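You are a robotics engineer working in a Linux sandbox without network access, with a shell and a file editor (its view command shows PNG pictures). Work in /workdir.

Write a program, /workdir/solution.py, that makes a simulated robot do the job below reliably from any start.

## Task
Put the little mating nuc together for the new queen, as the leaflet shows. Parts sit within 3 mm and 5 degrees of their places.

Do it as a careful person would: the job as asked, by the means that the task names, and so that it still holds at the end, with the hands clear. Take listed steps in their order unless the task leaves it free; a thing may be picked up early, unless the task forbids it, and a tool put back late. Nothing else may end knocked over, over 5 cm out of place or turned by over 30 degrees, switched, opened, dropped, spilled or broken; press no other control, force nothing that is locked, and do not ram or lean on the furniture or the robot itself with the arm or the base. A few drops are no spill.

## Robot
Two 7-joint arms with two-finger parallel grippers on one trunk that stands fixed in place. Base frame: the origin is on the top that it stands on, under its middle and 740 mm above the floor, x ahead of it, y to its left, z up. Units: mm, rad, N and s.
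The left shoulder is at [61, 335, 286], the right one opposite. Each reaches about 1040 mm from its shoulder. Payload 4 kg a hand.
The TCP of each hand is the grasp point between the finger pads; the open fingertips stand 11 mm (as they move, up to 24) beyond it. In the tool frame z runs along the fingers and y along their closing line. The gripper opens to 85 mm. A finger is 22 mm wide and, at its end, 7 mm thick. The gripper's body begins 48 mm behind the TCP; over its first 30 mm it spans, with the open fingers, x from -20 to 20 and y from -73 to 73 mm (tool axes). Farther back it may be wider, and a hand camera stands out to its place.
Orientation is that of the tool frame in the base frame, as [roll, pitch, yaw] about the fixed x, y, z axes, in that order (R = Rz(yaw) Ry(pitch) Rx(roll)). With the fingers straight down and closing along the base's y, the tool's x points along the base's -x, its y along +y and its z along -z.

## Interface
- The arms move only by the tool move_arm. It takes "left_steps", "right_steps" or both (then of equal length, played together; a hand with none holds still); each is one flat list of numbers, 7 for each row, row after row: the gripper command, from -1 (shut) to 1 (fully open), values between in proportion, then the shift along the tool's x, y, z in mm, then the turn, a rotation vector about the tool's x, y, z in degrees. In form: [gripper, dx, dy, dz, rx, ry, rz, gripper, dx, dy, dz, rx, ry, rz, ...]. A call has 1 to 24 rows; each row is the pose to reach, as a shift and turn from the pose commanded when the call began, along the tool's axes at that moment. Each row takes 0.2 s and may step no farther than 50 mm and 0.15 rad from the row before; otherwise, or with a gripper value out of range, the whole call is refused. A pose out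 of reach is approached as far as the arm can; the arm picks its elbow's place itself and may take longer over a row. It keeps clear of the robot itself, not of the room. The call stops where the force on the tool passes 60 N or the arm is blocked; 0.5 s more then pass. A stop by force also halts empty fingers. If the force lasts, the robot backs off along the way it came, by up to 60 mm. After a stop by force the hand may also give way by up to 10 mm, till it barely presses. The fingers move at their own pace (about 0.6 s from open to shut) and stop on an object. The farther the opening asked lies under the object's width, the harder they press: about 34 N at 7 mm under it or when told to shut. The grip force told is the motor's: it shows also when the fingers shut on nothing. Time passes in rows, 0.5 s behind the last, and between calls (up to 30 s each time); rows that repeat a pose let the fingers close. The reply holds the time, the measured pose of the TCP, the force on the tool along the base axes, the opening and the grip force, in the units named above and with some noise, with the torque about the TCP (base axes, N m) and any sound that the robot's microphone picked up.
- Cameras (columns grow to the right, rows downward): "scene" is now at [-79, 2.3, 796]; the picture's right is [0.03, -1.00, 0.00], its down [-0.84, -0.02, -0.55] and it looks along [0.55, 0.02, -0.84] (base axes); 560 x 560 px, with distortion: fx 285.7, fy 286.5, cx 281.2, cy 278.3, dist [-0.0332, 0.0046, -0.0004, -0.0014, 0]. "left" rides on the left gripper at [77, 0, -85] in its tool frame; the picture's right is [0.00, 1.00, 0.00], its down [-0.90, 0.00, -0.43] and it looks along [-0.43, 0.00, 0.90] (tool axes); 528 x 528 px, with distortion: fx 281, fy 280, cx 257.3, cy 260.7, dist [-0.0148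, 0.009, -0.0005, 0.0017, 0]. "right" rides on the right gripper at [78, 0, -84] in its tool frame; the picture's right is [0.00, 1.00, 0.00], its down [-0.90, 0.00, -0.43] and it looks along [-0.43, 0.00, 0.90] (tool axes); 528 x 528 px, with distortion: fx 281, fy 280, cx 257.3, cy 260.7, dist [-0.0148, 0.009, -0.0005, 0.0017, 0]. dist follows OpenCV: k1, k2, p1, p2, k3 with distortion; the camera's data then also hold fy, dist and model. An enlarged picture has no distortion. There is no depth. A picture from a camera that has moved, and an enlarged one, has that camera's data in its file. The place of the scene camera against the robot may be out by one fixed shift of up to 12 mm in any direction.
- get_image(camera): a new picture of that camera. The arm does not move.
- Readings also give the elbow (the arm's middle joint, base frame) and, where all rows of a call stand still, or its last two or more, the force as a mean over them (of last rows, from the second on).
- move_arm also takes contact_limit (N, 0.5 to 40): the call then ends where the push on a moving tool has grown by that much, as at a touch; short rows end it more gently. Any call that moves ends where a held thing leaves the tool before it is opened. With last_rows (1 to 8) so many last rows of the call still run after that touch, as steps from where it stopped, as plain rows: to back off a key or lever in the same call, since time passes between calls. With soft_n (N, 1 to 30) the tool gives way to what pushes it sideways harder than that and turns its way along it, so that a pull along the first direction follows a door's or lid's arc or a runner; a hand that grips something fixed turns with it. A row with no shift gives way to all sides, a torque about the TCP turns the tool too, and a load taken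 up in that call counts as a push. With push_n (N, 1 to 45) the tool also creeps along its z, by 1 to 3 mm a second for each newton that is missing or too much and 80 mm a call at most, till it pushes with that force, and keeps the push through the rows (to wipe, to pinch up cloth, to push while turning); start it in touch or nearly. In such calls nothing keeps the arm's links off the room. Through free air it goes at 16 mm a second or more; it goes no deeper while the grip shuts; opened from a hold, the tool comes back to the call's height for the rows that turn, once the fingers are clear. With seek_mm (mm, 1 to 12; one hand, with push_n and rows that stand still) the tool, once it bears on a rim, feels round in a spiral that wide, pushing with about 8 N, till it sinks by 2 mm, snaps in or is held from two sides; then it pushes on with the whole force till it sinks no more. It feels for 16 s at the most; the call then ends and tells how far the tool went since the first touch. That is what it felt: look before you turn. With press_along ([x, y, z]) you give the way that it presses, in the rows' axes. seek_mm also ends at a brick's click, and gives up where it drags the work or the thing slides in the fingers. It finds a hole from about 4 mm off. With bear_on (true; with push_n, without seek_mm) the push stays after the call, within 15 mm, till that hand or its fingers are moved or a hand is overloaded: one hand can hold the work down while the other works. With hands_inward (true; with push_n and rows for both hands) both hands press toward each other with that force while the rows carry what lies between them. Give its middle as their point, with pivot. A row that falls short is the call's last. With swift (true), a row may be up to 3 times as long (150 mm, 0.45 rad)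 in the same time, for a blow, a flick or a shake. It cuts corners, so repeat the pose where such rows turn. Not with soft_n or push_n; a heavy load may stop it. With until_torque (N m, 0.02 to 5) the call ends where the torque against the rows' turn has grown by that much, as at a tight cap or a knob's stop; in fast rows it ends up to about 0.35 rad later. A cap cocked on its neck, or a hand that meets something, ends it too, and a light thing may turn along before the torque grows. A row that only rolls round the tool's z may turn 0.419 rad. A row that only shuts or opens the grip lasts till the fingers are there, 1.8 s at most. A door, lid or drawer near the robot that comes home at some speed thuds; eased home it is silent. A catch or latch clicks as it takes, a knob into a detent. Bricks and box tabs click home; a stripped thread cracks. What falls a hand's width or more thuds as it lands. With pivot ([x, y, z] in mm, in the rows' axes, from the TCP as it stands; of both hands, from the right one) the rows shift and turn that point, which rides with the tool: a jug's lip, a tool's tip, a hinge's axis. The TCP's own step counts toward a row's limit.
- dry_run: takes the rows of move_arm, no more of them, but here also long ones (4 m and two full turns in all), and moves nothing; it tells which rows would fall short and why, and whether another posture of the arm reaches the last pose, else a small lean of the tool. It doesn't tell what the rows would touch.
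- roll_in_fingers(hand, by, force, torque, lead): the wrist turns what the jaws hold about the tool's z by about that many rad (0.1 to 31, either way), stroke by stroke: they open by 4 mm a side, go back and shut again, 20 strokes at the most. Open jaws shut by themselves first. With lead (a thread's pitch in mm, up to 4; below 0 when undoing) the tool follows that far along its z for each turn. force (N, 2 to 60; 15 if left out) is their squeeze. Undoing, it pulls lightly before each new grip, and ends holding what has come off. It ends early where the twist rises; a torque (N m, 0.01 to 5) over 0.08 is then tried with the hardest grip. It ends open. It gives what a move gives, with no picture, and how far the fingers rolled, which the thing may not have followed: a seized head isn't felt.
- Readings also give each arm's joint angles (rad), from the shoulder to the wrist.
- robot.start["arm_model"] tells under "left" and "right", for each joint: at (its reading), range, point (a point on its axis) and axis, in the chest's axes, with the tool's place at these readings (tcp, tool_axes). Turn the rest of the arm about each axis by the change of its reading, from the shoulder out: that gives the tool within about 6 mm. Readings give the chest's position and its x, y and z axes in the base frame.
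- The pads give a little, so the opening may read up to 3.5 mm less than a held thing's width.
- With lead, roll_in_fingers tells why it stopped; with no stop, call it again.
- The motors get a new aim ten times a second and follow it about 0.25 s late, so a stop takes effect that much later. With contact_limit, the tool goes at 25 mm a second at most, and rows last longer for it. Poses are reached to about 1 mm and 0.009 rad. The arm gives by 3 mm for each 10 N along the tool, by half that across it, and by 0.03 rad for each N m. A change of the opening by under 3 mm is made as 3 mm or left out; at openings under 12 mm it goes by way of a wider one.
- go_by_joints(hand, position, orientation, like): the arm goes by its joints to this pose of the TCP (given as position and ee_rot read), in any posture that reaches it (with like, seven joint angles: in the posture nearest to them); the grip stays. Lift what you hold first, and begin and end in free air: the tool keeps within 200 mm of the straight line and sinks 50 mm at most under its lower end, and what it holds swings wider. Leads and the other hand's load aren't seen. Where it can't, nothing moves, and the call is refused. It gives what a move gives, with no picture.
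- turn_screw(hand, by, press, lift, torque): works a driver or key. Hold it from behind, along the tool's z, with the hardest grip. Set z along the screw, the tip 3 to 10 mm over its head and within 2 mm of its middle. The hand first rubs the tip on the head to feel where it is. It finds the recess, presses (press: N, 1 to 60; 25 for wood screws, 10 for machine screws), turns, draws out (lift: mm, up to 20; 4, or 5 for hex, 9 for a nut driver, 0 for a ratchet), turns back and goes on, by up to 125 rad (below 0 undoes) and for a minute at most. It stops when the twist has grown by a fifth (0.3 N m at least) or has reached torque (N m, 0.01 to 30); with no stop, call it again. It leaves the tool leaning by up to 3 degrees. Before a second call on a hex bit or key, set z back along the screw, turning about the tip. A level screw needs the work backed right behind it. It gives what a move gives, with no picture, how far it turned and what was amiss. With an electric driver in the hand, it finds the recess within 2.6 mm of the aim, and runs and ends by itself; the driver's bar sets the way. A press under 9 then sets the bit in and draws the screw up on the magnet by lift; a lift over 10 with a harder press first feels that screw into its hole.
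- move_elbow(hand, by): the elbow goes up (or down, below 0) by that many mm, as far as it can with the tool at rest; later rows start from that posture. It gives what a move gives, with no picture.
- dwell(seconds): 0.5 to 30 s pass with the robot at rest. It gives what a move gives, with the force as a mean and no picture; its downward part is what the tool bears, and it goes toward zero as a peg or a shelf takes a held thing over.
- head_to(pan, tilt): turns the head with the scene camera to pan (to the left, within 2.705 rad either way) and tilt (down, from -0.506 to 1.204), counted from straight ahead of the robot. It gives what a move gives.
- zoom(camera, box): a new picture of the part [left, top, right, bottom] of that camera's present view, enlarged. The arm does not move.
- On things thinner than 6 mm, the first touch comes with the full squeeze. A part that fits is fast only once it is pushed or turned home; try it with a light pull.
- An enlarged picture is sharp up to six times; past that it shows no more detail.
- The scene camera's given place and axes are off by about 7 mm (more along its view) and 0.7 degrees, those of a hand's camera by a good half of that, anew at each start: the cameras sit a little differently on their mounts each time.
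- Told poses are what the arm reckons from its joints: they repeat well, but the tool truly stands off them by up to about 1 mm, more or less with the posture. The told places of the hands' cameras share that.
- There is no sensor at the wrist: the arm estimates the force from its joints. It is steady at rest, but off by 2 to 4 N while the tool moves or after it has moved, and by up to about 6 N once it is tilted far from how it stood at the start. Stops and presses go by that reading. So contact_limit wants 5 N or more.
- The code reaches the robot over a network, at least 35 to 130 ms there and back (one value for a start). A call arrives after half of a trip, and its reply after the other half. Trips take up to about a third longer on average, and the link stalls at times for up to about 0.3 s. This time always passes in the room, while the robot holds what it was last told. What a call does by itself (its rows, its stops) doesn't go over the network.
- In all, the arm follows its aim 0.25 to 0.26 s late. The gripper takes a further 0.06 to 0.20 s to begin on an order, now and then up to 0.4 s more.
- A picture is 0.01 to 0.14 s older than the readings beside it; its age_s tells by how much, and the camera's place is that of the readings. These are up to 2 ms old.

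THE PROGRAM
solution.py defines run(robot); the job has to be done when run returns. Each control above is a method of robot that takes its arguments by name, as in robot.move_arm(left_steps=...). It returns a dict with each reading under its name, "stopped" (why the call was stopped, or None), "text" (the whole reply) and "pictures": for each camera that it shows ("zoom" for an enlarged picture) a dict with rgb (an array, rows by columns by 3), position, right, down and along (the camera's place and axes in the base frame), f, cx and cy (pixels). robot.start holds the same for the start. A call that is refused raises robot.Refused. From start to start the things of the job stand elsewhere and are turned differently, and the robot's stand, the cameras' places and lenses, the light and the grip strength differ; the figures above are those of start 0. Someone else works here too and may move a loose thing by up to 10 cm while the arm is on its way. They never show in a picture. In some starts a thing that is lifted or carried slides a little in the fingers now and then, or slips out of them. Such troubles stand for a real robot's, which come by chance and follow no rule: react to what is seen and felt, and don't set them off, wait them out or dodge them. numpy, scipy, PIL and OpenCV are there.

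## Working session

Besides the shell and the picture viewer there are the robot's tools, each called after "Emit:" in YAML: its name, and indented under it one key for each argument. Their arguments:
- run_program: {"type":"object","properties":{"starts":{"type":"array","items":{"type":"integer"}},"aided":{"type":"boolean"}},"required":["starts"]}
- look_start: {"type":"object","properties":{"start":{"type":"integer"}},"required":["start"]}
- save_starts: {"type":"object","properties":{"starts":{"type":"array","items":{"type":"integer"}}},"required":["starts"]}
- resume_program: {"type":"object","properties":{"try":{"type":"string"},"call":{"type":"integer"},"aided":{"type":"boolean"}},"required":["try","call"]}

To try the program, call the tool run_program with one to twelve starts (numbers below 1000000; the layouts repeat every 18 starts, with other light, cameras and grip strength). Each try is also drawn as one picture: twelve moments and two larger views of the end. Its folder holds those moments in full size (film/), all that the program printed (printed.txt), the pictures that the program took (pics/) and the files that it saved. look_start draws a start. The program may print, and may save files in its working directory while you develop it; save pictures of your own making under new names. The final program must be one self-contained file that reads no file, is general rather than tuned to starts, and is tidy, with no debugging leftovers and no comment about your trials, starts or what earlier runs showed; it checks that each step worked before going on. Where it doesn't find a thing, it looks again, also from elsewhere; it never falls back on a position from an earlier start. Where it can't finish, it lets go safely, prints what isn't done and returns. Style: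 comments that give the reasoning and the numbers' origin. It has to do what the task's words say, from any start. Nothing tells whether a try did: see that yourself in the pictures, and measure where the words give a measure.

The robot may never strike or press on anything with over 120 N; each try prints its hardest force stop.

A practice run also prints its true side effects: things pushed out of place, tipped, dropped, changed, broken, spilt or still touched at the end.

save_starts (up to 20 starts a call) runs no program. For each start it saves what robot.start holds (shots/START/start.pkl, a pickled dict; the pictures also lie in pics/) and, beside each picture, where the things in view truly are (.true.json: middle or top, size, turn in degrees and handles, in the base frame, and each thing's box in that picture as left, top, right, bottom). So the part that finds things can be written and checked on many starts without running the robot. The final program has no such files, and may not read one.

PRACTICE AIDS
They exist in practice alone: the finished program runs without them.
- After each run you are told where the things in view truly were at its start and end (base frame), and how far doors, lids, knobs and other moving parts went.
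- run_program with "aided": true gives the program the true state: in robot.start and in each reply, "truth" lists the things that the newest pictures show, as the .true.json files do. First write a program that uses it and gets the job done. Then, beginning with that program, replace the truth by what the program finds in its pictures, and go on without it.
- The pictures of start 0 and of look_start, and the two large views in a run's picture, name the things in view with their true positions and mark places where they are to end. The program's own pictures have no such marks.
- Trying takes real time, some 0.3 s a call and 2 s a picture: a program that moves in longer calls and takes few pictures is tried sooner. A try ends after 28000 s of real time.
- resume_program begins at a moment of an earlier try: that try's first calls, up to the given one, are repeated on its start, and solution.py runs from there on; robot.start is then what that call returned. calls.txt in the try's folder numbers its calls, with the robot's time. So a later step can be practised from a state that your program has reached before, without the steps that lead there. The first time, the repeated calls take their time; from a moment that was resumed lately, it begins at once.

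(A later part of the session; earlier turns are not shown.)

```bash
cd /workdir && cat src/e_arm.py src/f_grips.py src/g_cell.py
```

```text
# ---------------------------------------------------------------- the arms

class Trouble(Exception):
    """A step did not work out as planned."""


def rows_between(A, B, long_way=False, mm=45, degrees=8):
    """Poses from A to B in steps that one row may make. The fingers swing the short way and roll either way."""
    across = np.cross(A[:3, 2], B[:3, 2])
    swing = unit(across) * np.arctan2(np.linalg.norm(across), A[:3, 2] @ B[:3, 2])
    roll = np.radians(heading(inv(pose(R=rot(swing)) @ A) @ B))
    if long_way:
        roll -= np.copysign(2 * np.pi, roll)
    count = int(max(apart(A, B) / mm, np.degrees(np.hypot(roll, np.linalg.norm(swing))) / degrees)) + 1
    return [pose(A[:3, 3] + k * (B[:3, 3] - A[:3, 3]), rot(k * swing) @ A[:3, :3] @ rot(k * roll * EZ))
            for k in np.arange(1, count + 1) / count]


def raised(T, by):
    return shift(z=by) @ T


class Arm:
    """One arm: its joints' geometry, its camera, its last readings and the opening that it was last asked for."""

    def __init__(self, name, start):
        self.name, self.side = name, 1 if name == "left" else -1
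        model, chest = start["arm_model"][name], pose(start["chest position"], np.transpose(start["chest axes"]))
        self.zero, self.range = np.array(model["at"]), np.array(model["range"])
        self.points, self.axes = apply(chest, model["point"]), unit(model["axis"] @ chest[:3, :3].T)
        self.tool = chest @ pose(model["tcp"], Rotation.from_matrix(np.transpose(model["tool_axes"])).as_matrix())
        self.read(start)
        self.asked, self.camera = 85, Camera(name)
        self.eye = inv(self.T) @ View(start["pictures"][name], self.camera).told

    def read(self, reply):
        position, turned, force, joints, self.opening = (
            reply[f"{self.name}_{key}"] for key in ("position", "ee_rot", "force", "joint angles", "opening"))
        self.T = pose(position, Rotation.from_euler("xyz", turned).as_matrix())
        self.force, self.q = np.array(force), np.array(joints)

    def chain(self, q):
        """The tool's pose at these joint angles, and a point and the axis of each joint."""
        R, p, points, axes = np.eye(3), np.zeros(3), [], []
        for point, axis, by in zip(self.points, self.axes, q - self.zero):
            points.append(R @ point + p)
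            axes.append(R @ axis)
            R = R @ rot(axis * by)
            p = points[-1] - R @ point
        return pose(p, R) @ self.tool, np.array(points), np.array(axes)

    def balls(self, q):
        """The links as a string of balls (x, y, z, radius), from the foot to the gripper."""
        points = self.chain(q)[1]
        stations = [points[0] * (1, 1, 0), points[1], points[3], points[5], points[6]]
        centres = np.vstack([np.linspace(a, b, n) for a, b, n in zip(stations, stations[1:], (5, 8, 6, 4))])
        return np.c_[centres, np.full(len(centres), 58)]

    def might_reach(self, T):
        """A quick test: the wrist lies 310 mm behind the TCP, and the elbow lets it be 245 to 730 mm off the shoulder."""
        return 290 < np.linalg.norm(apply(T, (0, 0, -310)) - self.points[1]) < 715

    def pulled_in(self, T):
        """The pose, drawn level toward the shoulder as far as it needs to be within reach."""
        *level, up = apply(T, (0, 0, -310)) - self.points[1]
        excess = np.linalg.norm(level) - np.sqrt(max(700 ** 2 - up ** 2, 0))
        return shift(*(-unit(level) * max(excess, 0))) @ T

    def follow(self, q, rows):
        """The joints at each row, as the arm takes the least joint motion; None if one would come near its limit."""
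        course = []
        low, high = np.minimum(self.range[:, 0] + 0.15, q), np.maximum(self.range[:, 1] - 0.15, q)
        low[3] = min(0.35, q[3])  # a stretched elbow makes the other joints race
        for row in rows:
            for _ in range(2):
                T, points, axes = self.chain(q)
                J = np.vstack([np.cross(axes, T[:3, 3] - points).T / 300, axes.T])
                miss = np.append((row[:3, 3] - T[:3, 3]) / 300, cv2.Rodrigues(row[:3, :3] @ T[:3, :3].T)[0])
                step = J.T @ np.linalg.solve(J @ J.T + 1e-4 * np.eye(6), miss)
                q = q + step
                if np.abs(step).max() > 0.5:
                    return None
            if np.any(q < low - 0.02) or np.any(q > high + 0.02):
                return None
            course.append(q)
        return course


# ---------------------------------------------------------------- ways to hold the parts, and their places in the nuc

class Grip:
    """The tool's pose in a part's frame, the width between the pads, and how much the grip is disliked."""

    def __init__(self, T, width, cost):
        self.T, self.width, self.cost = T, width, cost


def grips(anchors, closing, width, approaches, beyond, leans=(0,), cost=0.0):
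    """Grips with the fingertips so far beyond an anchor, leaning about the closing line, the camera on either side."""
    found = []
    for anchor, approach, lean, side in itertools.product(anchors, approaches, leans, (1, -1)):
        y, z = side * unit(closing), apply(turn(closing, lean), approach)
        T = pose(anchor + (beyond - fingertip(width)) * z, np.c_[np.cross(y, z), y, z])
        found.append(Grip(T, width, cost + abs(lean) / 25))
    return found


def round_grips(anchor, width, approach, beyond, leans, cost=0.0):
    return [grip for a in np.radians([0, 45, 90, 135])
            for grip in grips([anchor], (np.cos(a), np.sin(a), 0), width, [approach], beyond, leans, cost)]


SLIGHT, WIDE = (0, 12, -12, 25, -25), (0, 20, -20, 40, -40)
ANY = (0, 22, -22, 45, -45, 67, -67, 90, -90)

# The bars are held by their top 8 mm only: deeper, the fingers' links would meet the nuc's ledge or the next part.
# The costly grips serve to take up a part that lies on its side, for the other hand to take it over.
FRAME_GRIPS = (grips([(0, 0, 74)], EX, 12, [-EZ], 4, SLIGHT)
               + grips([(0, y, 74) for y in (-30, 30)], EX, 12, [-EZ], 4, WIDE, 3)
               + grips([(0, y, 39) for y in (-28, 0, 28)], EZ, 78, [EX, -EX], 2.5, SLIGHT, 4)
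               + grips([(0, y, 72) for y in (-61, 61)], EZ, 12, [EX, -EX], 3, (0,), 6)
               + grips([(0, 45, 30)], EX, 8, [-EY], 4, WIDE, 4) + grips([(0, -45, 30)], EX, 8, [EY], 4, WIDE, 4)
               + grips([(0, 0, 4)], EX, 8, [EZ], 4, WIDE, 4))
EXCLUDER_GRIPS = (grips([(0, 0, 81)], EX, 12, [-EZ], 4, SLIGHT)
                  + grips([(0, y, 81) for y in (-20, 20)], EX, 12, [-EZ], 4, WIDE, 3)
                  + grips([(2.3, y, 80) for y in (-20, 20)], EZ, 10, [-EX], 0, (0,), 6)
                  + grips([(-2.3, y, 80) for y in (-20, 20)], EZ, 10, [EX], 0, (0,), 6)
                  + grips([(0, 48, 35)], EX, 3, [-EY], 8, WIDE, 4) + grips([(0, -48, 35)], EX, 3, [EY], 8, WIDE, 4)
                  + grips([(0, 0, 5)], EX, 3, [EZ], 8, WIDE, 4))
FEEDER_GRIPS = (grips([(0, 0, 68)], EY, 12, [-EZ], 4, SLIGHT)
                + grips([(0, y, 66) for y in (-28, 28)], EX, 56, [-EZ], 6, WIDE, 4))
SLIDE_GRIPS = (grips([(0, -15.5, 67)], EX, 14, [apply(turn(EX, 10), -EZ)], 5, (0, -10, 15, 35, 55, 80))
               + grips([(0, 0, z) for z in (18, 30, 42, 54)], EX, 48, [EY, -EY], 4, WIDE, 2)
               + grips([(0, 0, 6)], EX, 48, [EZ], 8, WIDE, 2)
               + grips([(x, 0, 37) for x in (-12, 12)], EZ, 74, [EY, -EY], 3, SLIGHT, 4)
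               + grips([(18, 0, 25)], EY, 3, [-EX], 8, WIDE, 2) + grips([(-18, 0, 25)], EY, 3, [EX], 8, WIDE, 2)
               + grips([(0, 0, 6)], EY, 3, [EZ], 8, WIDE, 2))
for slide_grip in SLIDE_GRIPS[:12]:  # from the knob's side, the camera sees the slide's foot and the channel
    slide_grip.cost += 3 * (slide_grip.T[0, 1] > 0)
CROWN_GRIPS = round_grips((20, 0, 11), 15, -EZ, 5, SLIGHT[:3])
for crown_grip in CROWN_GRIPS:  # from over the near end, the camera sees three of the clear board's edges
    crown_grip.cost += 1.5 * (1 - crown_grip.T[0, 0])
PLUG_GRIPS = round_grips((0, 0, 27), 24, -EZ, 4, ANY) + round_grips((0, 0, 9), 15, EZ, 3, ANY, 3)
CORK_GRIPS = round_grips((0, 0, 16), 34, -EZ, 4, ANY) + round_grips((0, 0, 4), 24, EZ, 3, SLIGHT[:3], 3)
ROOF_GRIPS = grips([(0, 0, 44)], EY, 14, [-EZ], 6, SLIGHT)


class Part(Thing):
    """A part and what is to become of it.

    seat: its origin in the body's frame when it is in. turns: the headings in which it fits there. stops: offsets from
    the seat at which it is looked at on its way in; the second is just above where it first has to fit. nudges: the
    directions in which that fit is tight. homes: its poses in the board's racks.
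    """

    def __init__(self, name, shape, grips_=(), seat=None, turns=(), stops=(), nudges=(), homes=()):
        super().__init__(shape)
        self.name, self.grips, self.nudges, self.homes = name, grips_, nudges, homes
        self.seats = [pose(seat) @ turn(EZ, degrees) for degrees in turns]
        self.stops = [np.array(stop if np.ndim(stop) else (0, 0, stop), float) for stop in stops]
        self.round = len(turns) > 2
        self.grip = None  # by which it is held
        self.views = []  # close pictures of it where it lies now
        self.sure = False  # is its pose known well enough to reach for it?
        self.last = None  # where it was lost from sight


def list_steps():
    """The leaflet's steps in their order; within a step the order is free."""
    both, any_way = (0, 180), range(0, 360, 45)
    slides = [Part(name, shape, SLIDE_GRIPS, (x, -70.3, 8), (0,), [(0, -3, 115), 45, 32], [EY, EX],
                   [shift(rack, -115, MAT) @ turn(EZ, a) for a in both])
              for name, shape, x, rack in (("vent slide", GREEN, CHANNEL, -20), ("entrance slide", RED, -CHANNEL, -95))]
    return [
        [Part("queen excluder", EXCLUDER, EXCLUDER_GRIPS, (GROOVE, 0, 12), both, [118, 91, 76, 62], [EX, EY],
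              [shift(-349, -75, MAT)])],
        [Part("feeder", FEEDER, FEEDER_GRIPS, (63.1, 0, 12), both, [118, 91, 74], [EY, EX])],
        [Part("comb frame", FRAME, FRAME_GRIPS, (x, 0, 19), both, [110, 26, 16], [EY], [shift(rack, -75, MAT)])
         for x, rack in zip(NOTCHES, (-175, -233, -291))],
        slides,
        [Part("crown board", CROWN, CROWN_GRIPS, (0, 0, 99), (0,), [45, 12], [EY, EX],
              [shift(275, -88, 19) @ turn(EZ, a) for a in both])],
        [Part("cork", CORK, CORK_GRIPS, (FEED_HOLE, 0, 93), any_way, [45, 13], [EX, EY], [shift(118, -120, 22)]),
         Part("cell plug", PLUG, PLUG_GRIPS, (CELL_HOLE, 0, 82.5), any_way, [55, 24], [EX, EY], [shift(50, -120, 11)])],
        [Part("roof", ROOF, ROOF_GRIPS, (0, 0, 85), both, [70, 42], [EY, EX])],
    ]


# ---------------------------------------------------------------- moving and looking

DOWN = pose(R=np.diag([-1.0, 1.0, -1.0]))  # fingers straight down


def lean(T):
    """Degrees by which a tool's fingers point off straight down."""
    return 180 - tilt(T)


def backed(T, by):
    return T @ shift(z=-by)


class Cell:
    """The robot among the things on the table: it knows where they are, moves clear of them and looks at them."""

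    def __init__(self, robot):
        self.robot = robot
        self.arms = {name: Arm(name, robot.start) for name in ("left", "right")}
        self.scene = Camera("scene")
        self.board, self.leaflet, self.body = Thing(BOARD), Thing(LEAFLET, slack=25), Part("nuc body", BODY)
        self.steps = list_steps()
        self.parts = [part for step in self.steps for part in step]
        self.mast = Thing(MAST, np.eye(4))

    def other(self, arm):
        return self.arms["left" if arm.name == "right" else "right"]

    def tools(self):
        return {name: arm.T for name, arm in self.arms.items()}

    def things(self, *but):
        """All things whose poses are known, but these."""
        return [t for t in (self.board, self.leaflet, self.body, *self.parts)
                if t.T is not None and t not in but and not (self.body in but and t.holder is self.body)]

    def load(self, arm):
        return next((part for part in self.parts if part.holder == arm.name), None)

    # ---- room

    def gap(self, T, opening, obstacles, load=None):
        """The narrowest gap, up to 40 mm, from a gripper at T and its load (a thing in the tool frame) to the table
        and the obstacles."""
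        points, room = gripper_probes(round(opening))
        if load is not None:
            points = np.vstack([points, apply(load.T, load.shape.probes)])
            room = np.append(room, np.zeros(len(load.shape.probes)))
        gap = min(40, (points @ T[2, :3] + T[2, 3] - room).min())
        for thing in obstacles:
            shape, relative = thing.shape, inv(thing.place(self.tools())) @ T
            reach = np.maximum(shape.high - shape.middle, 0) + 45 + thing.slack
            if np.any(np.abs(apply(relative, (0, 0, -50)) - shape.middle) > reach + 200):
                continue
            local = apply(relative, points)
            near = np.all(np.abs(local - shape.middle) < reach, 1)
            if near.any():
                gap = min(gap, (shape.distance(local[near]) - room[near]).min() - thing.slack)
                if gap < 15 and shape.radius < 100:  # a thin part could slip between the gripper's probes
                    gap = min(gap, gripper_shape(round(opening)).distance(apply(inv(relative), shape.probes)).min())
        return gap

    def obstacles(self, arm, *but):
        """What this arm has to keep clear of: the things, the mast and the other hand."""
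        other = self.other(arm)
        return self.things(self.load(arm), *but) + [self.mast, Thing(gripper_shape(round(other.opening)), other.T)]

    def links_clear(self, arm, q):
        mine, theirs = arm.balls(q)[6:, :3], self.other(arm).balls(self.other(arm).q)[:, :3]
        mine = np.vstack([mine, apply(arm.chain(q)[0], [(60, 0, -110), (0, 0, -90)])])
        return (np.linalg.norm(mine[:, None] - theirs, axis=2).min() > 125 and mine[:-2, 2].min() > 130
                and (self.leaflet.T is None or LEAFLET.distance(apply(inv(self.leaflet.T), mine[:-2])).min() > 70))

    def route(self, arm, goal, start=None, q=None, load=None, but=None, opening=None):
        """Rows to the goal through free air, and the joints there; None if there is no way.

        The straight way is tried first, then ways up, over and down, each with the wrist rolling either way round.
        """
        start, q, load = (arm.T, arm.q, self.load(arm)) if start is None else (start, q, load)
        obstacles, opening = self.obstacles(arm, but), min(opening or arm.asked or arm.opening, 85)
        points = gripper_probes(round(opening))[0]
        if load is not None:
            points = np.vstack([points, apply(load.T, load.shape.corners)])
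        ends = (start, goal)
        lows = [apply(T, points)[:, 2].min() for T in ends]
        near = [min(12, self.gap(T, opening, obstacles, load) - 1.5) for T in ends]
        # What isn't modelled, or has been moved unseen, is 116 mm high at most; the leaflet is 265 mm high.
        for height in (0, 135, 200, 310)[int(min(lows) < 125 and apart(start, goal) > 130):]:
            up, over = (arm.pulled_in(raised(T, height - low)) if low < height else T for T, low in zip(ends, lows))
            for long_way in (False, True):
                legs = [rows_between(start, up) + [up] if up is not start else [], rows_between(up, over, long_way),
                        [over] + rows_between(over, goal) if over is not goal else []]
                wanted = np.repeat([near[0], 12 if height else min(near), near[1]], [len(leg) for leg in legs])
                rows = sum(legs, [])
                course = arm.follow(q, rows)
                if course is None:
                    continue
                halves = [nudged(A, step_between(A, B) / 2) for A, B in zip([start] + rows, rows)]
                wanted = np.minimum(wanted, np.maximum(min(near), [min(apart(T, E) for E in ends) / 4 for T in halves]))
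                if (all(self.gap(T, opening, obstacles, load) >= w for *pair, w in zip(rows, halves, wanted) for T in pair)
                        and all(self.links_clear(arm, joints) for joints in course[::-2])):
                    return rows, course[-1]
        return None

    @contextmanager
    def imagined(self, arm, T, q):
        """For planning: as if the arm stood so."""
        real = arm.T, arm.q
        arm.T, arm.q = T, q
        try:
            yield
        finally:
            arm.T, arm.q = real

    # ---- moves

    def take_in(self, reply):
        for arm in self.arms.values():
            arm.read(reply)
            part = self.load(arm)
            if part is not None and arm.asked == 0 and arm.opening < max(part.grip.width - 5, 0.5):
                part.T, part.holder, part.last = None, None, arm.T[:3, 3]
                raise Trouble(f"the {part.name} has left the fingers")

    def play(self, arm, rows, **options):
        """Run the tool through these poses; tells why the robot stopped early, or None."""
        for first in range(0, len(rows), 20):  # 20 rows turn by less than half a turn
            moves = [inv(arm.T) @ row for row in rows[first:first + 20]]
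            steps = [float(x) for M in moves for x in (arm.asked / 42.5 - 1, *M[:3, 3], *np.degrees(rotvec(M)))]
            reply = self.robot.move_arm(**{f"{arm.name}_steps": steps}, **options)
            self.take_in(reply)
            if reply["stopped"]:
                return reply["stopped"]
        return None

    def jaws(self, arm, opening):
        arm.asked = min(opening, 85)
        self.play(arm, [arm.T])

    def shift_to(self, arm, goal, mm=0.4):
        """A short straight move, repeated against the joints' friction till the readings are at the goal."""
        for _ in range(3):
            if apart(arm.T, goal) + 1.5 * angle(arm.T, goal) < mm:
                return
            stopped = self.play(arm, rows_between(arm.T, goal, mm=25))
            if stopped:
                raise Trouble(f"the {arm.name} hand was stopped: {stopped}")

    def feel_to(self, arm, goal, force=7, mm=5):
        """A slow straight move that ends at a touch; tells whether it got there."""
        return self.play(arm, rows_between(arm.T, goal, mm=mm), contact_limit=force) is None

    def travel(self, arm, goal, rows=None):
        if rows is None:
            rows = (self.route(arm, goal) or [None])[0]
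        if rows is None:
            raise Trouble(f"the {arm.name} hand has no free way")
        stopped = self.play(arm, rows)
        if stopped or apart(arm.T, goal) > 12 or angle(arm.T, goal) > 3:
            raise Trouble(f"the {arm.name} hand did not arrive: {stopped or 'it fell short'}")

    def park(self, arm, tidy=False):
        """Put the hand out to its side, above the leaflet's height, and set its joints mid-range where need be."""
        place = shift(440, 420 * arm.side, 350)
        if apart(arm.T, place) > 20:
            roll = heading(pose(R=Rotation.align_vectors([-EZ], [arm.T[:3, 2]])[0].as_matrix()) @ arm.T @ DOWN)
            for more in (0, 60, -60, 120, -120, 180):
                goal = place @ turn(EZ, roll + more) @ DOWN
                way = self.route(arm, goal)
                if way:
                    self.travel(arm, goal, way[0])
                    break
            else:
                self.play(arm, rows_between(arm.T, arm.pulled_in(raised(arm.T, max(0, 370 - arm.T[2, 3])))))
                tidy = True
        if (tidy or np.abs(arm.q[[0, 2, 4]]).max() > 1.7 or arm.q[[1, 5]].min() < 0) and self.load(arm) is None:
            turned = Rotation.from_matrix((turn(EZ, 140) @ DOWN)[:3, :3]).as_euler("xyz")
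            self.take_in(self.robot.go_by_joints(hand=arm.name, position=place[:3, 3].tolist(), orientation=turned.tolist(),
                                                 like=[-0.2 * arm.side, 0.3, 0, 1.4, 0, 1.4, 0]))
        arm.parked = arm.T, arm.q

    # ---- looks

    def look(self, arm, target=None, radius=None):
        """A picture from a hand's camera (or with None from the scene camera), enlarged round a target if given."""
        camera = arm.camera if arm else self.scene
        first = self.robot.start["pictures"][camera.name]
        size = len(first["rgb"])
        centre, half = np.full(2, size / 2), size / 2
        if target is not None:
            T = (arm.T @ arm.eye if arm else View(first, camera).told) @ camera.mount
            *across, depth = apply(inv(T), target)
            half = np.clip(radius * first["f"] / max(depth, 1), size / 12, size / 2)
            centre = np.clip((first["cx"], first["cy"]) + first["f"] * np.array(across) / max(depth, 1), half, size - half)
        picture = self.robot.zoom(camera=camera.name, box=[*map(float, centre - half), *map(float, centre + half)])
        balls = np.vstack([a.balls(a.q)[:None if a is not arm else -4] for a in self.arms.values()])
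        view = View(picture["pictures"]["zoom"], camera, None, {n: a.opening for n, a in self.arms.items()}, balls)
        if arm:
            arm.T = view.told @ inv(arm.eye)
        view.tools = self.tools()
        return view

    def go_and_see(self, arm, points, earlier=(), slants=(35,), distances=(220, 300), subjects=(), room=15):
        """Bring the hand's camera to where it sees these points well, from another side than the earlier views."""
        target, options = (points.min(0) + points.max(0)) / 2, []
        for azimuth, slant, distance in itertools.product(range(0, 360, 30), slants, distances):
            # The target is put 13.5 degrees off the tool's axis, where the fingers hide the least around it.
            T = turn(EZ, azimuth) @ turn(EY, 13.5 - slant) @ DOWN
            sight = apply(T @ turn(EY, -13.5), EZ)
            T[:3, 3] = target - distance * sight - T[:3, :3] @ arm.eye[:3, 3]
            alike = max([unit(target - view.T[:3, 3]) @ sight for view in earlier], default=0)
            if arm.might_reach(T):
                options.append((apart(arm.T, T) / 400 + angle(arm.T, T) / 150 + 12 * max(alike - 0.65, 0)
                                + (distance - distances[0]) / 100 + abs(slant - slants[0]) / 30 + RANDOM.random() / 3, T))
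        obstacles, good = self.obstacles(arm), []
        other = self.other(arm)
        for cost, T in sorted(options, key=lambda option: option[0]):
            if len(good) < 14 and self.gap(T, arm.opening, obstacles, self.load(arm)) > room:
                hidden = covered(apply(T, arm.eye[:3, 3]), points, [t for t in obstacles if t not in subjects],
                                 self.tools(), other.balls(other.q))
                good.append((cost + 5 * hidden.mean(), T))
        for _, T in sorted(good, key=lambda option: option[0]):
            way = self.route(arm, T)
            if way:
                return self.travel(arm, T, way[0])
        raise Trouble(f"the {arm.name} hand finds no place to look from")

    def free_arm_for(self, point):
        """The empty hand that is nearer to a point; the other one makes room."""
        arm = min((a for a in self.arms.values() if self.load(a) is None),
                  key=lambda a: np.linalg.norm(a.points[1] - point) + np.linalg.norm(a.T[:3, 3] - point) / 4)
        self.park(self.other(arm))
        return arm
```

```bash
cd /workdir && cat src/h_watch.py
```

```text
# ---------------------------------------------------------------- finding the things and keeping track of them

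SEEN = 0.16  # agreement from which a close picture shows the thing; a wrong pose scores under 0.1


def middle_of(thing):
    return apply(thing.place(), thing.shape.middle)


def displacement(shape, A, B):
    """How far any corner of a shape is apart between two poses."""
    return np.linalg.norm(apply(A, shape.hull) - apply(B, shape.hull), axis=1).max()


def turned_over(shape, T):
    """The pose, and those that look much like it: half turns about the middle of the shape's main solid."""
    centre = pose(shape.middle if shape.solids[0].round or shape is FRAME else shape.solids[0].corners.mean(0))
    axes = (EZ,) if shape in (BODY, CROWN, ROOF, FEEDER) else (EX, EY, EZ)
    return [T] + [T @ centre @ turn(axis, 180) @ inv(centre) for axis in axes]


class Watch(Cell):
    def survey(self):
        """Find everything, and on the way learn how the cameras sit on their mounts."""
        for arm in self.arms.values():  # nothing is known yet: up first, then aside
            self.play(arm, rows_between(arm.T, arm.pulled_in(raised(arm.T, max(0, 350 - arm.T[2, 3])))))
        for arm in sorted(self.arms.values(), key=lambda a: -a.side * a.T[1, 3]):
            self.park(arm)
        board, body = self.board, self.body
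        wide = self.look(None)
        balance(wide)
        best_of(board, search_board(wide), [wide], [], (20, 10, 6), 4, standing)
        scene = self.look(None, board.T[:3, 3], 520)
        balance(scene, [board])
        self.leaflet.T = search(LEAFLET, [scene], [board], 0, board.T[:3, 3])[0]
        body.T = search(BODY, [scene], self.things(), MAT, board.T[:3, 3], 430)[0]

        # Each hand looks at its end of the board, then at the body from two sides, which tells its camera's offset.
        views = []
        ends = sorted(apply(board.T, [(-270, -10, 30), (270, -10, 30)]), key=lambda end: -end[1])
        for arm, end in zip(self.arms.values(), ends):
            self.park(self.other(arm))
            self.go_and_see(arm, end[None], slants=(10, 25), distances=(340, 300), room=30)
            views.append(self.look(arm))
            balance(views[-1], self.things())
            for count, distance in enumerate((320, 250)):
                self.go_and_see(arm, middle_of(body)[None], views[len(views) - count:], (30, 20), (distance, 320), [body], 30)
                views.append(self.look(arm))
        best_of(board, [board.T, board.T @ turn(EZ, 180)], views, [body], (25, 12, 6, 3), 2, standing)
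        poses = search(BODY, views, self.things(body), MAT, body.T[:3, 3], wanted=2)
        best_of(body, poses + turned_over(BODY, poses[0])[1:], views, self.things(), (12, 6, 3), 2, standing)
        priors = {board: standing(board.T @ shift(z=-board.T[2, 3]), 0.3),
                  body: standing(body.T @ shift(z=MAT - body.T[2, 3]), 0.3)}
        fit(views, [board, body], self.things(), (6, 4, 2.5, 1.5, 1.5), priors, [a.camera for a in self.arms.values()])
        fit([scene], [board, body], self.things(), (25, 15, 8, 4, 3), {t: (t.T, [1e-3] * 3 + [1e-5] * 3) for t in priors},
            [self.scene])
        body.sure = agreement(views, body, self.things(), 1.5) > SEEN
        views.append(scene)
        best_of(self.leaflet, search(LEAFLET, views, self.things(self.leaflet), 0, board.T[:3, 3], wanted=2), views,
                self.things(), (30, 15, 8), 5, standing)

        # Parts that stand in their racks come first, and large parts before small: what is known misleads no search.
        for part in self.parts:
            if part.homes and self.spot(part, views, in_rack=True)[0][0] < SEEN:
                part.T = None
        for part in sorted((p for p in self.parts if p.T is None), key=lambda p: -p.shape.radius):
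            if self.spot(part, views)[0][0] < SEEN / 2:
                part.T = None
        for part in self.parts:
            part.sure = part.T is not None and tilt(part.T) < 5

    def spot(self, part, views, near=None, in_rack=False):
        """Rough poses of a part from far pictures, as (score, pose), the best first."""
        others, poses = self.things(part), [self.board.T @ home for home in part.homes]
        if in_rack:
            return best_of(part, poses, views, others, (4, 2.5), 1.5, lambda T: (T, [2] * 3 + [0.03] * 3))
        if part is self.body:
            poses = search(BODY, views, others, MAT, near, wanted=3)
            return best_of(part, poses + turned_over(BODY, poses[0])[1:], views, self.things(), (12, 6, 3), 1.5,
                           lambda T: standing(T, 5))
        return best_of(part, poses + search(part.shape, views, others, near=near), views, others, (8, 4, 2.5), 1.5)

    def inspect(self, part):
        """Look at a resting part from near and from several sides; tells whether it is there."""
        middle, part.views = middle_of(part), []
        arm = self.free_arm_for(middle)
        points = apply(part.T, part.shape.hull * 0.9 + part.shape.middle * 0.1)
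        for slant in (30, 45, 45)[:2 + (part.shape in (RED, GREEN))]:  # a slide's knob may hide under it
            try:
                self.go_and_see(arm, points, part.views, (slant, 20), (240, 320), [part])
            except Trouble:
                if not part.views:
                    raise
            part.views.append(self.look(arm, middle, part.shape.radius + 35))
        if part is self.body:
            score = best_of(part, turned_over(BODY, part.T), part.views, self.things(), prior=lambda T: standing(T, 5))
        else:
            others = self.things(part)
            best_of(part, [part.T] + search(part.shape, part.views, others, near=middle, wanted=3), part.views, others)
            score = best_of(part, turned_over(part.shape, part.T), part.views, others, (5, 2.5, 1.2, 1))
        if part.round and tilt(part.T) > 8:  # of a round part's headings, take the one with a level x axis
            part.T = pose(part.T[:3, 3], np.c_[(x := unit(np.cross(EZ, part.T[:3, 2]))), np.cross(part.T[:3, 2], x), part.T[:3, 2]])
        part.sure = score[0][0] > SEEN
        return part.sure

    def find(self, part):
        """Make sure of a resting part's pose: look where it should be, then around there, then everywhere."""
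        if part.T is not None:
            if part.sure:
                return
            part.last = middle_of(part)
            if self.inspect(part):
                return
        places = list(apply(self.board.T, [(x, y, 20) for x in (-300, 0, 300) for y in (-110, 110)]))
        for near, spots in ((part.last, [part.last] * 2), (None, places)):
            if spots[0] is None:
                continue
            if part is not self.body:
                part.T = None
            views = []
            for spot in sorted(spots, key=lambda p: p[1]):
                arm = self.free_arm_for(spot)
                try:
                    self.go_and_see(arm, np.array([(*spot[:2], 40)]), views[-1:], (20, 10, 35), (330, 380), [part], 30)
                except Trouble:
                    continue
                views.append(self.look(arm))
            if near is None:
                self.park(arm)
                views.append(self.look(None, self.board.T[:3, 3], 620))
            for score, part.T in self.spot(part, views, near)[:2] if views else ():
                if score > SEEN / 4 and self.inspect(part):
                    return
        if part is not self.body:
            part.T = None
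        raise Trouble(f"the {part.name} is nowhere to be seen")

    def track(self, part, views):
        """Bring a part's pose up to date with the last of these pictures; tells whether that one shows it."""
        start, others = part.T, self.things()
        if part.held:
            # Flat pads square and centre what they hold: it can only slide between them and turn about the closing line.
            nominal = inv(part.grip.T)
            slid = start @ inv(nominal)
            expected = pose(slid[:3, 3] * (1, 0, 1), rot(rotvec(slid) * EY)) @ nominal
            own = views[-1].camera.name == part.holder
            prior = expected, [3, 1 if own else 3, 3, 0.008, 0.05, 0.03 if part.shape is CROWN else 0.008]
        else:
            prior = standing(start, 2) if part is self.body else (start, [3, 3, 2, 0.02, 0.02, 0.1])

        def attempt(T, reaches, loose):
            part.T = T
            fit(views, [part], others, reaches, {part: (prior[0], np.multiply(prior[1], loose))})
            score = agreement(views[-1:], part, others)
            # Most of the time nothing has moved, so a pose farther off has to agree better by that much more.
            return score / (1 + min(displacement(part.shape, start, part.T), 20) / 30), score, part.T

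        loose = (2, 1, 2, 1, 3, 1) if part.held else 2
        results = [attempt(start, (2, 1.2, 1), 1), attempt(start, (10, 5, 2.5, 1.5, 1), loose)]
        if part.held and max(result[1] for result in results) < SEEN:
            pinch = shift(z=fingertip(part.grip.width) - 5)
            results += [attempt(pinch @ shift(z=dz) @ turn(EY, a) @ inv(pinch) @ start, (8, 4, 2, 1), (9, 1, 3, 1, 9, 1))
                        for a in (0, 12, -12, 25, -25, 45, -45) for dz in (0, 6)]
        _, score, T = max(results, key=lambda result: result[0])
        part.T = T if score > SEEN / 2 else start
        return score > SEEN / 2
```

```bash
cd /workdir && cat src/i_job.py
```

```text
# ---------------------------------------------------------------- the job

STEEPEST = 52  # degrees of lean; with more, the gripper's body comes down to the things around
HOVER = 55  # mm back from a grip, where the hand stops for a last look
RELEASE = 5  # mm by which the jaws open to let go in the nuc; there is no room for more beside the end frames


class Job(Watch):
    restless = 0  # failed tries at the present part; each makes the next choice of grip more random

    # ---- planning

    def at_stop(self, seat, stop, held):
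        """The tool's pose for a part (held: its pose in the tool frame) at an offset from its seat."""
        return self.body.T @ pose(stop) @ seat @ inv(held)

    def strain(self, arm, tool):
        """The cost of a tool pose: for its lean, and for being near the ends of the arm's reach."""
        if lean(tool) > STEEPEST or not (arm.might_reach(tool) and arm.might_reach(backed(tool, HOVER))):
            return np.inf
        span = np.linalg.norm(apply(tool, (0, 0, -310)) - arm.points[1])
        return lean(tool) / 40 + max(span - 640, 360 - span, 0) / 40

    def room(self, part, T, tool, width, more):
        """The gap around a gripper that comes up to a part at T, opened by so much more than its width, and shuts."""
        others = self.things(part) + [self.mast]
        return min(self.gap(tool, width, others), *(self.gap(backed(tool, by), min(width + more, 85), others) for by in (0, 12, 30, HOVER)),
                   *(9 * self.gap(backed(tool, by), width + 4, [Thing(part.shape, T)]) - 3 for by in (0, 12)))

    def room_at_seat(self, part, seat, held, width):
        tool = self.at_stop(seat, (0, 0, 0), held)
        others = self.things(part) + [self.mast]
        above = self.gap(self.at_stop(seat, part.stops[1], held), width, [t for t in others if t is not self.body and t.holder is not self.body],
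                         Thing(part.shape, held))
        return min(above, *(self.gap(backed(tool, by), width + RELEASE, others) for by in (0, 15, HOVER)))

    def way_in(self, arm, part, seat, held, width, start, q):
        """Rows that carry a part to its first stop, if the arm can also go on from there to the seat."""
        poses = [self.at_stop(seat, stop, held) for stop in (part.stops[0], (0, 0, 0))]
        way = self.route(arm, poses[0], start, q, Thing(part.shape, held), part, width)
        if way and arm.follow(way[1], rows_between(*poses) + rows_between(poses[1], backed(poses[1], HOVER))):
            return way[0]
        return None

    def lifted(self, part, tool, grip):
        """Straight up from a grip till the part is clear of its rack or whatever it lies among."""
        for by in range(25, 140, 15):
            if self.gap(raised(tool, by), grip.width, self.things(part), Thing(part.shape, inv(grip.T))) > 8:
                break
        return raised(tool, by)

    def side_by_side(self, giver, giver_width, taker):
        """The gap between two grippers on one part while one comes and the other goes; poses in the part's frame."""
        up = shift(z=1000)
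        return min(self.gap(up @ backed(a, by), min(wide + 12, 85), [Thing(gripper_shape(round(narrow)), up @ b)])
                   for a, wide, b, narrow in ((taker.T, taker.width, giver, giver_width), (giver, giver_width, taker.T, taker.width))
                   for by in (0, 25))

    def last_grips(self, arm, part):
        """The grips with which this arm could put the part in, as (cost, grip, seat), the cheapest first."""
        options = [(grip.cost + self.strain(arm, self.body.T @ seat @ grip.T), grip, seat)
                   for grip in part.grips for seat in part.seats]
        return sorted((o for o in options if o[0] < np.inf), key=lambda o: o[0])

    def plan_pick(self, part):
        """The hand, the grip and the opening to take a part up with: for putting it in, or else for handing it over."""
        least = 1.2 - 0.5 * self.restless

        @lru_cache(None)
        def pick_cost(grip):
            gaps = {more: self.room(part, part.T, part.T @ grip.T, grip.width, more) for more in (16, 8)}
            return min((max(6 - gap, 0) / 2 + (more < 16) if gap > least else np.inf, more) for more, gap in gaps.items())

        @lru_cache(None)
        def seat_cost(grip, number):
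            gap = self.room_at_seat(part, part.seats[number], inv(grip.T), grip.width)
            return max(2 - gap, 0) if gap > -0.5 else np.inf

        def takeover_cost(arm, grip):
            for cost, last, seat in self.last_grips(self.other(arm), part)[:12]:
                number = next(i for i, s in enumerate(part.seats) if s is seat)
                if seat_cost(last, number) < np.inf and (gap := self.side_by_side(grip.T, grip.width, last)) > 5:
                    return cost + max(20 - gap, 0) / 8
            return np.inf

        options = []
        for arm, grip in itertools.product(self.arms.values(), part.grips):
            tool = part.T @ grip.T
            cost = grip.cost + self.strain(arm, tool) + apart(arm.T, tool) / 1000 + angle(arm.T, tool) / 400
            cost += 1.5 * self.restless * RANDOM.random()
            options.append((cost + 6, arm, grip, None))
            for number, seat in enumerate(part.seats):
                there = self.body.T @ seat @ grip.T
                options.append((cost + self.strain(arm, there) + angle(tool, there) / 400, arm, grip, number))
        # Best first: the costly checks are made only for an option that is still the cheapest without them.
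        queue = [(cost, i, False) for i, (cost, *_) in enumerate(options) if cost < np.inf]
        heapq.heapify(queue)
        while queue:
            cost, i, checked = heapq.heappop(queue)
            _, arm, grip, number = options[i]
            extra, more = pick_cost(grip)
            if not checked:
                if extra < np.inf:
                    extra += takeover_cost(arm, grip) if number is None else seat_cost(grip, number)
                if extra < np.inf:
                    heapq.heappush(queue, (cost + extra, i, True))
                continue
            with self.imagined(self.other(arm), *self.other(arm).parked):
                tool = part.T @ grip.T
                hover, up = backed(tool, HOVER), self.lifted(part, tool, grip)
                way = self.route(arm, hover, opening=min(grip.width + more, 85))
                course = way and arm.follow(way[1], rows_between(hover, tool) + rows_between(tool, up))
                if course and (number is None or self.way_in(arm, part, part.seats[number], inv(grip.T), grip.width, up, course[-1])):
                    return arm, grip, grip.width + more
        part.sure = False
        raise Trouble(f"there is no way to take the {part.name} and put it in")

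    def plan_entry(self, arm, part):
        """The seat for the part as this hand holds it and the rows to its first stop, or None."""
        tools = [self.at_stop(seat, (0, 0, 0), part.T) for seat in part.seats]
        costs = [self.strain(arm, tool) + angle(arm.T, tool) / 400 + self.restless * RANDOM.random() for tool in tools]
        for i in np.argsort(costs):
            if costs[i] < np.inf and self.room_at_seat(part, part.seats[i], part.T, part.grip.width) > -1.5:
                rows = self.way_in(arm, part, part.seats[i], part.T, part.grip.width, arm.T, arm.q)
                if rows:
                    return part.seats[i], rows
        return None

    def plan_meeting(self, giver, part):
        """The other hand's grip, and the giver's rows to a pose in the air where the hands lean toward each other."""
        taker, options, tried = self.other(giver), [], []
        for cost, grip, seat in self.last_grips(taker, part):
            if len(tried) > 5 or grip in tried or self.room_at_seat(part, seat, inv(grip.T), grip.width) < -0.5:
                continue
            gap = self.side_by_side(inv(part.T), part.grip.width, grip)
            if gap < 3:
                continue
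            tried.append(grip)
            second = part.T @ grip.T
            across, down = unit(EZ - second[:3, 2]), unit(EZ + second[:3, 2] + 1e-3 * EX)
            R = Rotation.align_vectors([-giver.side * EY, -EZ], [across, down], [10, 1])[0].as_matrix()
            for place, yaw, pitch in itertools.product(((470, 0, 290), (560, 0, 250), (420, 0, 380)), (0, 25, -25),
                                                       (0, 25, -25, 50, -50, 90, -90, 135, -135, 180)):
                T = pose(place) @ turn(EZ, yaw) @ turn(EY, pitch) @ pose(R=R) @ pose(-second[:3, 3] / 2)
                steepest = max(lean(T), lean(T @ second))
                if steepest < 110 and giver.might_reach(T) and taker.might_reach(T @ second):
                    options.append((cost + max(20 - gap, 0) / 8 + steepest / 30 + abs(yaw) / 60 + angle(giver.T, T) / 300
                                    + abs(place[0] - 470) / 200 + self.restless * RANDOM.random(), grip, T))
        for _, grip, T in sorted(options, key=lambda option: option[0])[:80]:
            way = self.route(giver, T)
            if way and giver.follow(way[1], rows_between(T, backed(T, 70))):
                with self.imagined(giver, T, way[1]):
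                    tool = T @ part.T @ grip.T
                    second = self.route(taker, backed(tool, HOVER), opening=grip.width + 12)
                    if second and taker.follow(second[1], rows_between(backed(tool, HOVER), tool)):
                        return grip, way[0]
        return None

    # ---- doing

    def close_on(self, arm, part, grip, tool):
        """Feel the way from the last look to the grip and shut the jaws; they must stop at the part's width."""
        hover, opening = backed(tool, HOVER), arm.asked
        self.shift_to(arm, hover, 1.5)
        self.shift_to(arm, backed(tool, 22), 0.6)
        if self.feel_to(arm, tool):
            self.shift_to(arm, tool, 0.8)
            self.jaws(arm, 0)
            if max(grip.width - 4, 0.8) < arm.opening < grip.width + 2.5:
                return
            self.jaws(arm, opening)
        self.play(arm, rows_between(arm.T, hover, mm=20))
        raise Trouble(f"the {arm.name} hand got no proper grip on the {part.name}")

    def pick(self, part):
        arm, grip, opening = self.plan_pick(part)
        self.park(self.other(arm))
        arm.asked = min(opening, 85)
        self.travel(arm, backed(part.T @ grip.T, HOVER))
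        part.sure = False
        for _ in range(3):
            before = part.T
            view = self.look(arm, middle_of(part), part.shape.radius + 25)
            if not self.track(part, part.views + [view]):
                raise Trouble(f"the {part.name} is not where it was")
            if displacement(part.shape, before, part.T) < 5:
                break
            part.views = []
            self.travel(arm, backed(part.T @ grip.T, HOVER))
        tool = part.T @ grip.T
        if self.room(part, part.T, tool, grip.width, opening - grip.width) < -0.5 * self.restless:
            raise Trouble(f"there is no room for the fingers at the {part.name}")
        self.close_on(arm, part, grip, tool)
        up = self.lifted(part, arm.T, grip)
        part.T, part.holder, part.grip, part.views = inv(grip.T), arm.name, grip, []
        if not self.feel_to(arm, raised(arm.T, 15), force=18):
            self.let_go(arm, part, opening)
            raise Trouble(f"the {part.name} is caught on something")
        self.travel(arm, up, rows_between(arm.T, up, mm=25))
        self.track(part, [self.look(arm)])

    def let_go(self, arm, part, opening):
        part.T, part.holder, part.sure = part.place(self.tools()), None, False
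        self.jaws(arm, opening)
        self.play(arm, rows_between(arm.T, backed(arm.T, 14), mm=14) + rows_between(backed(arm.T, 14), backed(arm.T, HOVER), mm=25))

    def hand_over(self, giver, part):
        """Pass the part to the other hand in the air, into a grip by which it can be put in."""
        taker = self.other(giver)
        self.park(taker)
        plan = self.plan_meeting(giver, part)
        if plan is None:
            self.set_down(giver, part)
            raise Trouble(f"the {part.name} can't be put in as it was held")
        grip, rows = plan
        self.travel(giver, rows[-1], rows)
        taker.asked = min(grip.width + 12, 85)
        self.travel(taker, backed(part.place(self.tools()) @ grip.T, HOVER))
        if not self.track(part, [self.look(taker, apply(part.place(self.tools()), part.shape.middle), part.shape.radius + 25)]):
            self.park(taker)
            self.set_down(giver, part)
            raise Trouble(f"the {part.name} is not held as was thought")
        self.close_on(taker, part, grip, part.place(self.tools()) @ grip.T)
        opening = part.grip.width + 12
        part.T, part.holder, part.grip = inv(grip.T), taker.name, grip
        self.jaws(giver, opening)
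        self.play(giver, rows_between(giver.T, backed(giver.T, 70), mm=20))
        self.park(giver)
        self.track(part, [self.look(taker)])

    def set_down(self, arm, part):
        """Lay a part on a free spot of the board, in the way that keeps the hand most upright."""
        others, held = self.obstacles(arm), part.T
        rests = sorted(part.shape.rests, key=lambda R: lean(pose(R=R) @ inv(held)))[:2]
        spots = apply(self.board.T, [(x, y, MAT) for x in range(-380, 381, 40) for y in range(-120, 121, 40)])
        for R, spot in itertools.product(rests, sorted(spots, key=lambda p: np.linalg.norm(p - arm.T[:3, 3]))):
            for yaw in range(0, 360, 60):
                T = turn(EZ, yaw) @ pose(R=R)
                corners = apply(T, part.shape.hull)
                tool = pose(spot - (*corners[:, :2].mean(0), corners[:, 2].min())) @ T @ inv(held)
                if arm.might_reach(tool) and self.gap(raised(tool, 12), part.grip.width + 12, others, part) > 10:
                    way = self.route(arm, raised(tool, 12))
                    if way:
                        self.travel(arm, raised(tool, 12), way[0])
                        self.feel_to(arm, raised(tool, -1), mm=2)
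                        return self.let_go(arm, part, part.grip.width + 12)

    def onlooker(self, arm, part, seat):
        """The other hand, brought to where it sees the part going in; None if it can't get there."""
        other = self.other(arm)
        points = apply(self.body.T @ seat, part.shape.hull)
        try:
            self.go_and_see(other, points, (), (65, 55, 75), (300, 360), [part, self.body], 35)
        except Trouble:
            return None
        return other

    def sight(self, eye, part, near=None):
        """Measure the body and the held part in the same pictures, so that the camera's own errors cancel."""
        views = [self.look(eye)] if near is None else [self.look(eye, near, 70), self.look(eye)]
        self.track(part, views)
        self.body.sure = self.track(self.body, views)
        if not self.body.sure:
            raise Trouble("the nuc body is not where it was")

    def misfit(self, part):
        """How far a part is from its seat, where 1 is the task's 3 mm or 5 degrees."""
        T = inv(self.body.T) @ part.place(self.tools())
        return min(max(np.linalg.norm(apply(T, part.shape.middle) - apply(seat, part.shape.middle)) / 3,
                       (tilt(T) if part.round else angle(T, seat)) / 5) for seat in part.seats)

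    def try_entry(self, arm, eye, part, seat, nudge):
        """Lower the part from stop to stop, setting it right at each; tells whether it got home."""
        def tool(stop):
            return self.at_stop(seat, stop + nudge, part.T)

        for number, stop in enumerate(part.stops[1:]):
            goal = tool(stop)
            if not self.feel_to(arm, goal, mm=3 if number else 5) or arm.T[2, 3] > goal[2, 3] + 1.5:
                return False
            self.sight(eye, part, None if number else apply(self.body.T @ seat, part.shape.middle))
            if number and displacement(part.shape, arm.T @ part.T, tool(stop) @ part.T) > 2.5:
                return False  # a corner is caught, and the part turns in the fingers
            self.shift_to(arm, tool(stop))
        last = arm.T[2, 3] - tool(np.zeros(3))[2, 3]
        if self.feel_to(arm, raised(arm.T, 3 - last), force=8, mm=3 if last < 30 else 5):
            self.feel_to(arm, raised(arm.T, -4), force=8, mm=1.5)
        self.sight(eye, part)
        return self.misfit(part) < 0.75

    def rise_to(self, arm, part, seat, stop):
        """Straight up, till the part is at least as high as this stop."""
        rise = self.at_stop(seat, stop, part.T)[2, 3] - arm.T[2, 3]
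        if rise > 0:
            self.play(arm, rows_between(arm.T, raised(arm.T, rise), mm=10))

    def seat_part(self, arm, eye, part, seat):
        """Try the entry till it works: twice as measured, then a little to each side. Tells whether it did."""
        stop = part.stops[0]
        for nudge in [0 * EX] * 2 + [mm * sign * way for mm in (0.7, 1.4) for way in part.nudges for sign in (1, -1)]:
            for _ in range(3):
                self.sight(eye, part)
                goal = self.at_stop(seat, stop, part.T)
                far = displacement(part.shape, arm.T @ part.T, goal @ part.T) > 5
                self.shift_to(arm, goal, 1)
                if not far:
                    break
            if self.try_entry(arm, eye, part, seat, nudge):
                return True
            stop = part.stops[1] + (0, 0, 6)
            self.rise_to(arm, part, seat, stop)
        return False

    def insert(self, arm, part, seat, rows):
        self.travel(arm, rows[-1], rows)
        # The roof hides the body from the hand that holds it; and two eyes may do what one has failed at.
        eye = (part.shape is ROOF or self.restless % 2) and self.onlooker(arm, part, seat) or arm
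        try:
            if not self.seat_part(arm, eye, part, seat):
                raise Trouble(f"the {part.name} does not go in")
        except Trouble:
            if part.held:
                self.rise_to(arm, part, seat, part.stops[0])
            raise
        self.let_go(arm, part, part.grip.width + RELEASE)
        view = self.look(eye)
        if not (self.track(self.body, [view]) and self.track(part, [view]) and self.misfit(part) < 0.8):
            raise Trouble(f"the {part.name} may not sit right")

    def install(self, part):
        self.find(self.body)
        if not part.held:
            self.find(part)
            if self.misfit(part) < 3 and part.views:
                self.track(self.body, part.views)
            if self.misfit(part) < 0.85:
                return
            self.pick(part)
        self.park(self.other(self.arms[part.holder]))
        plan = self.plan_entry(self.arms[part.holder], part)
        if plan is None:
            self.hand_over(self.arms[part.holder], part)
            plan = self.plan_entry(self.arms[part.holder], part)
        if plan is None:
            raise Trouble(f"there is no way to the {part.name}'s place")
        self.insert(self.arms[part.holder], part, *plan)

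    def work_through(self, step):
        """Put in the parts of one step; one that can't be taken now waits for the others. Returns those left."""
        left, failures = list(step), {part: 0 for part in step}
        while left and failures[left[0]] < 7:
            part = left[0]
            self.restless = max(failures[part] - 1, 0)
            try:
                self.install(part)
            except (Trouble, self.robot.Refused) as trouble:
                print(f"Trying again: {trouble}")
                failures[part] += 1
                if not part.held:
                    left.append(left.pop(0))
                continue
            part.T, part.holder = inv(self.body.T) @ part.T, self.body
            left.remove(part)
            print(f"The {part.name} is in.")
        return left

    def clear_away(self):
        """Lay down what is still held and take both hands away."""
        for arm in self.arms.values():
            for action in (lambda: self.load(arm) and self.set_down(arm, self.load(arm)), lambda: self.park(arm)):
                try:
                    action()
                except (Trouble, self.robot.Refused) as trouble:
                    print(f"While clearing away: {trouble}")


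def run(robot):
    job = Job(robot)
    try:
        job.survey()
        for step in job.steps:
            if job.work_through(step):
                break
    except (Trouble, robot.Refused) as trouble:
        print(f"Stopped: {trouble}")
    job.clear_away()
    missing = [part.name for part in job.parts if part.holder is not job.body]
    print("Not done: " + ", ".join(missing) if missing else "The nuc is put together.")
```

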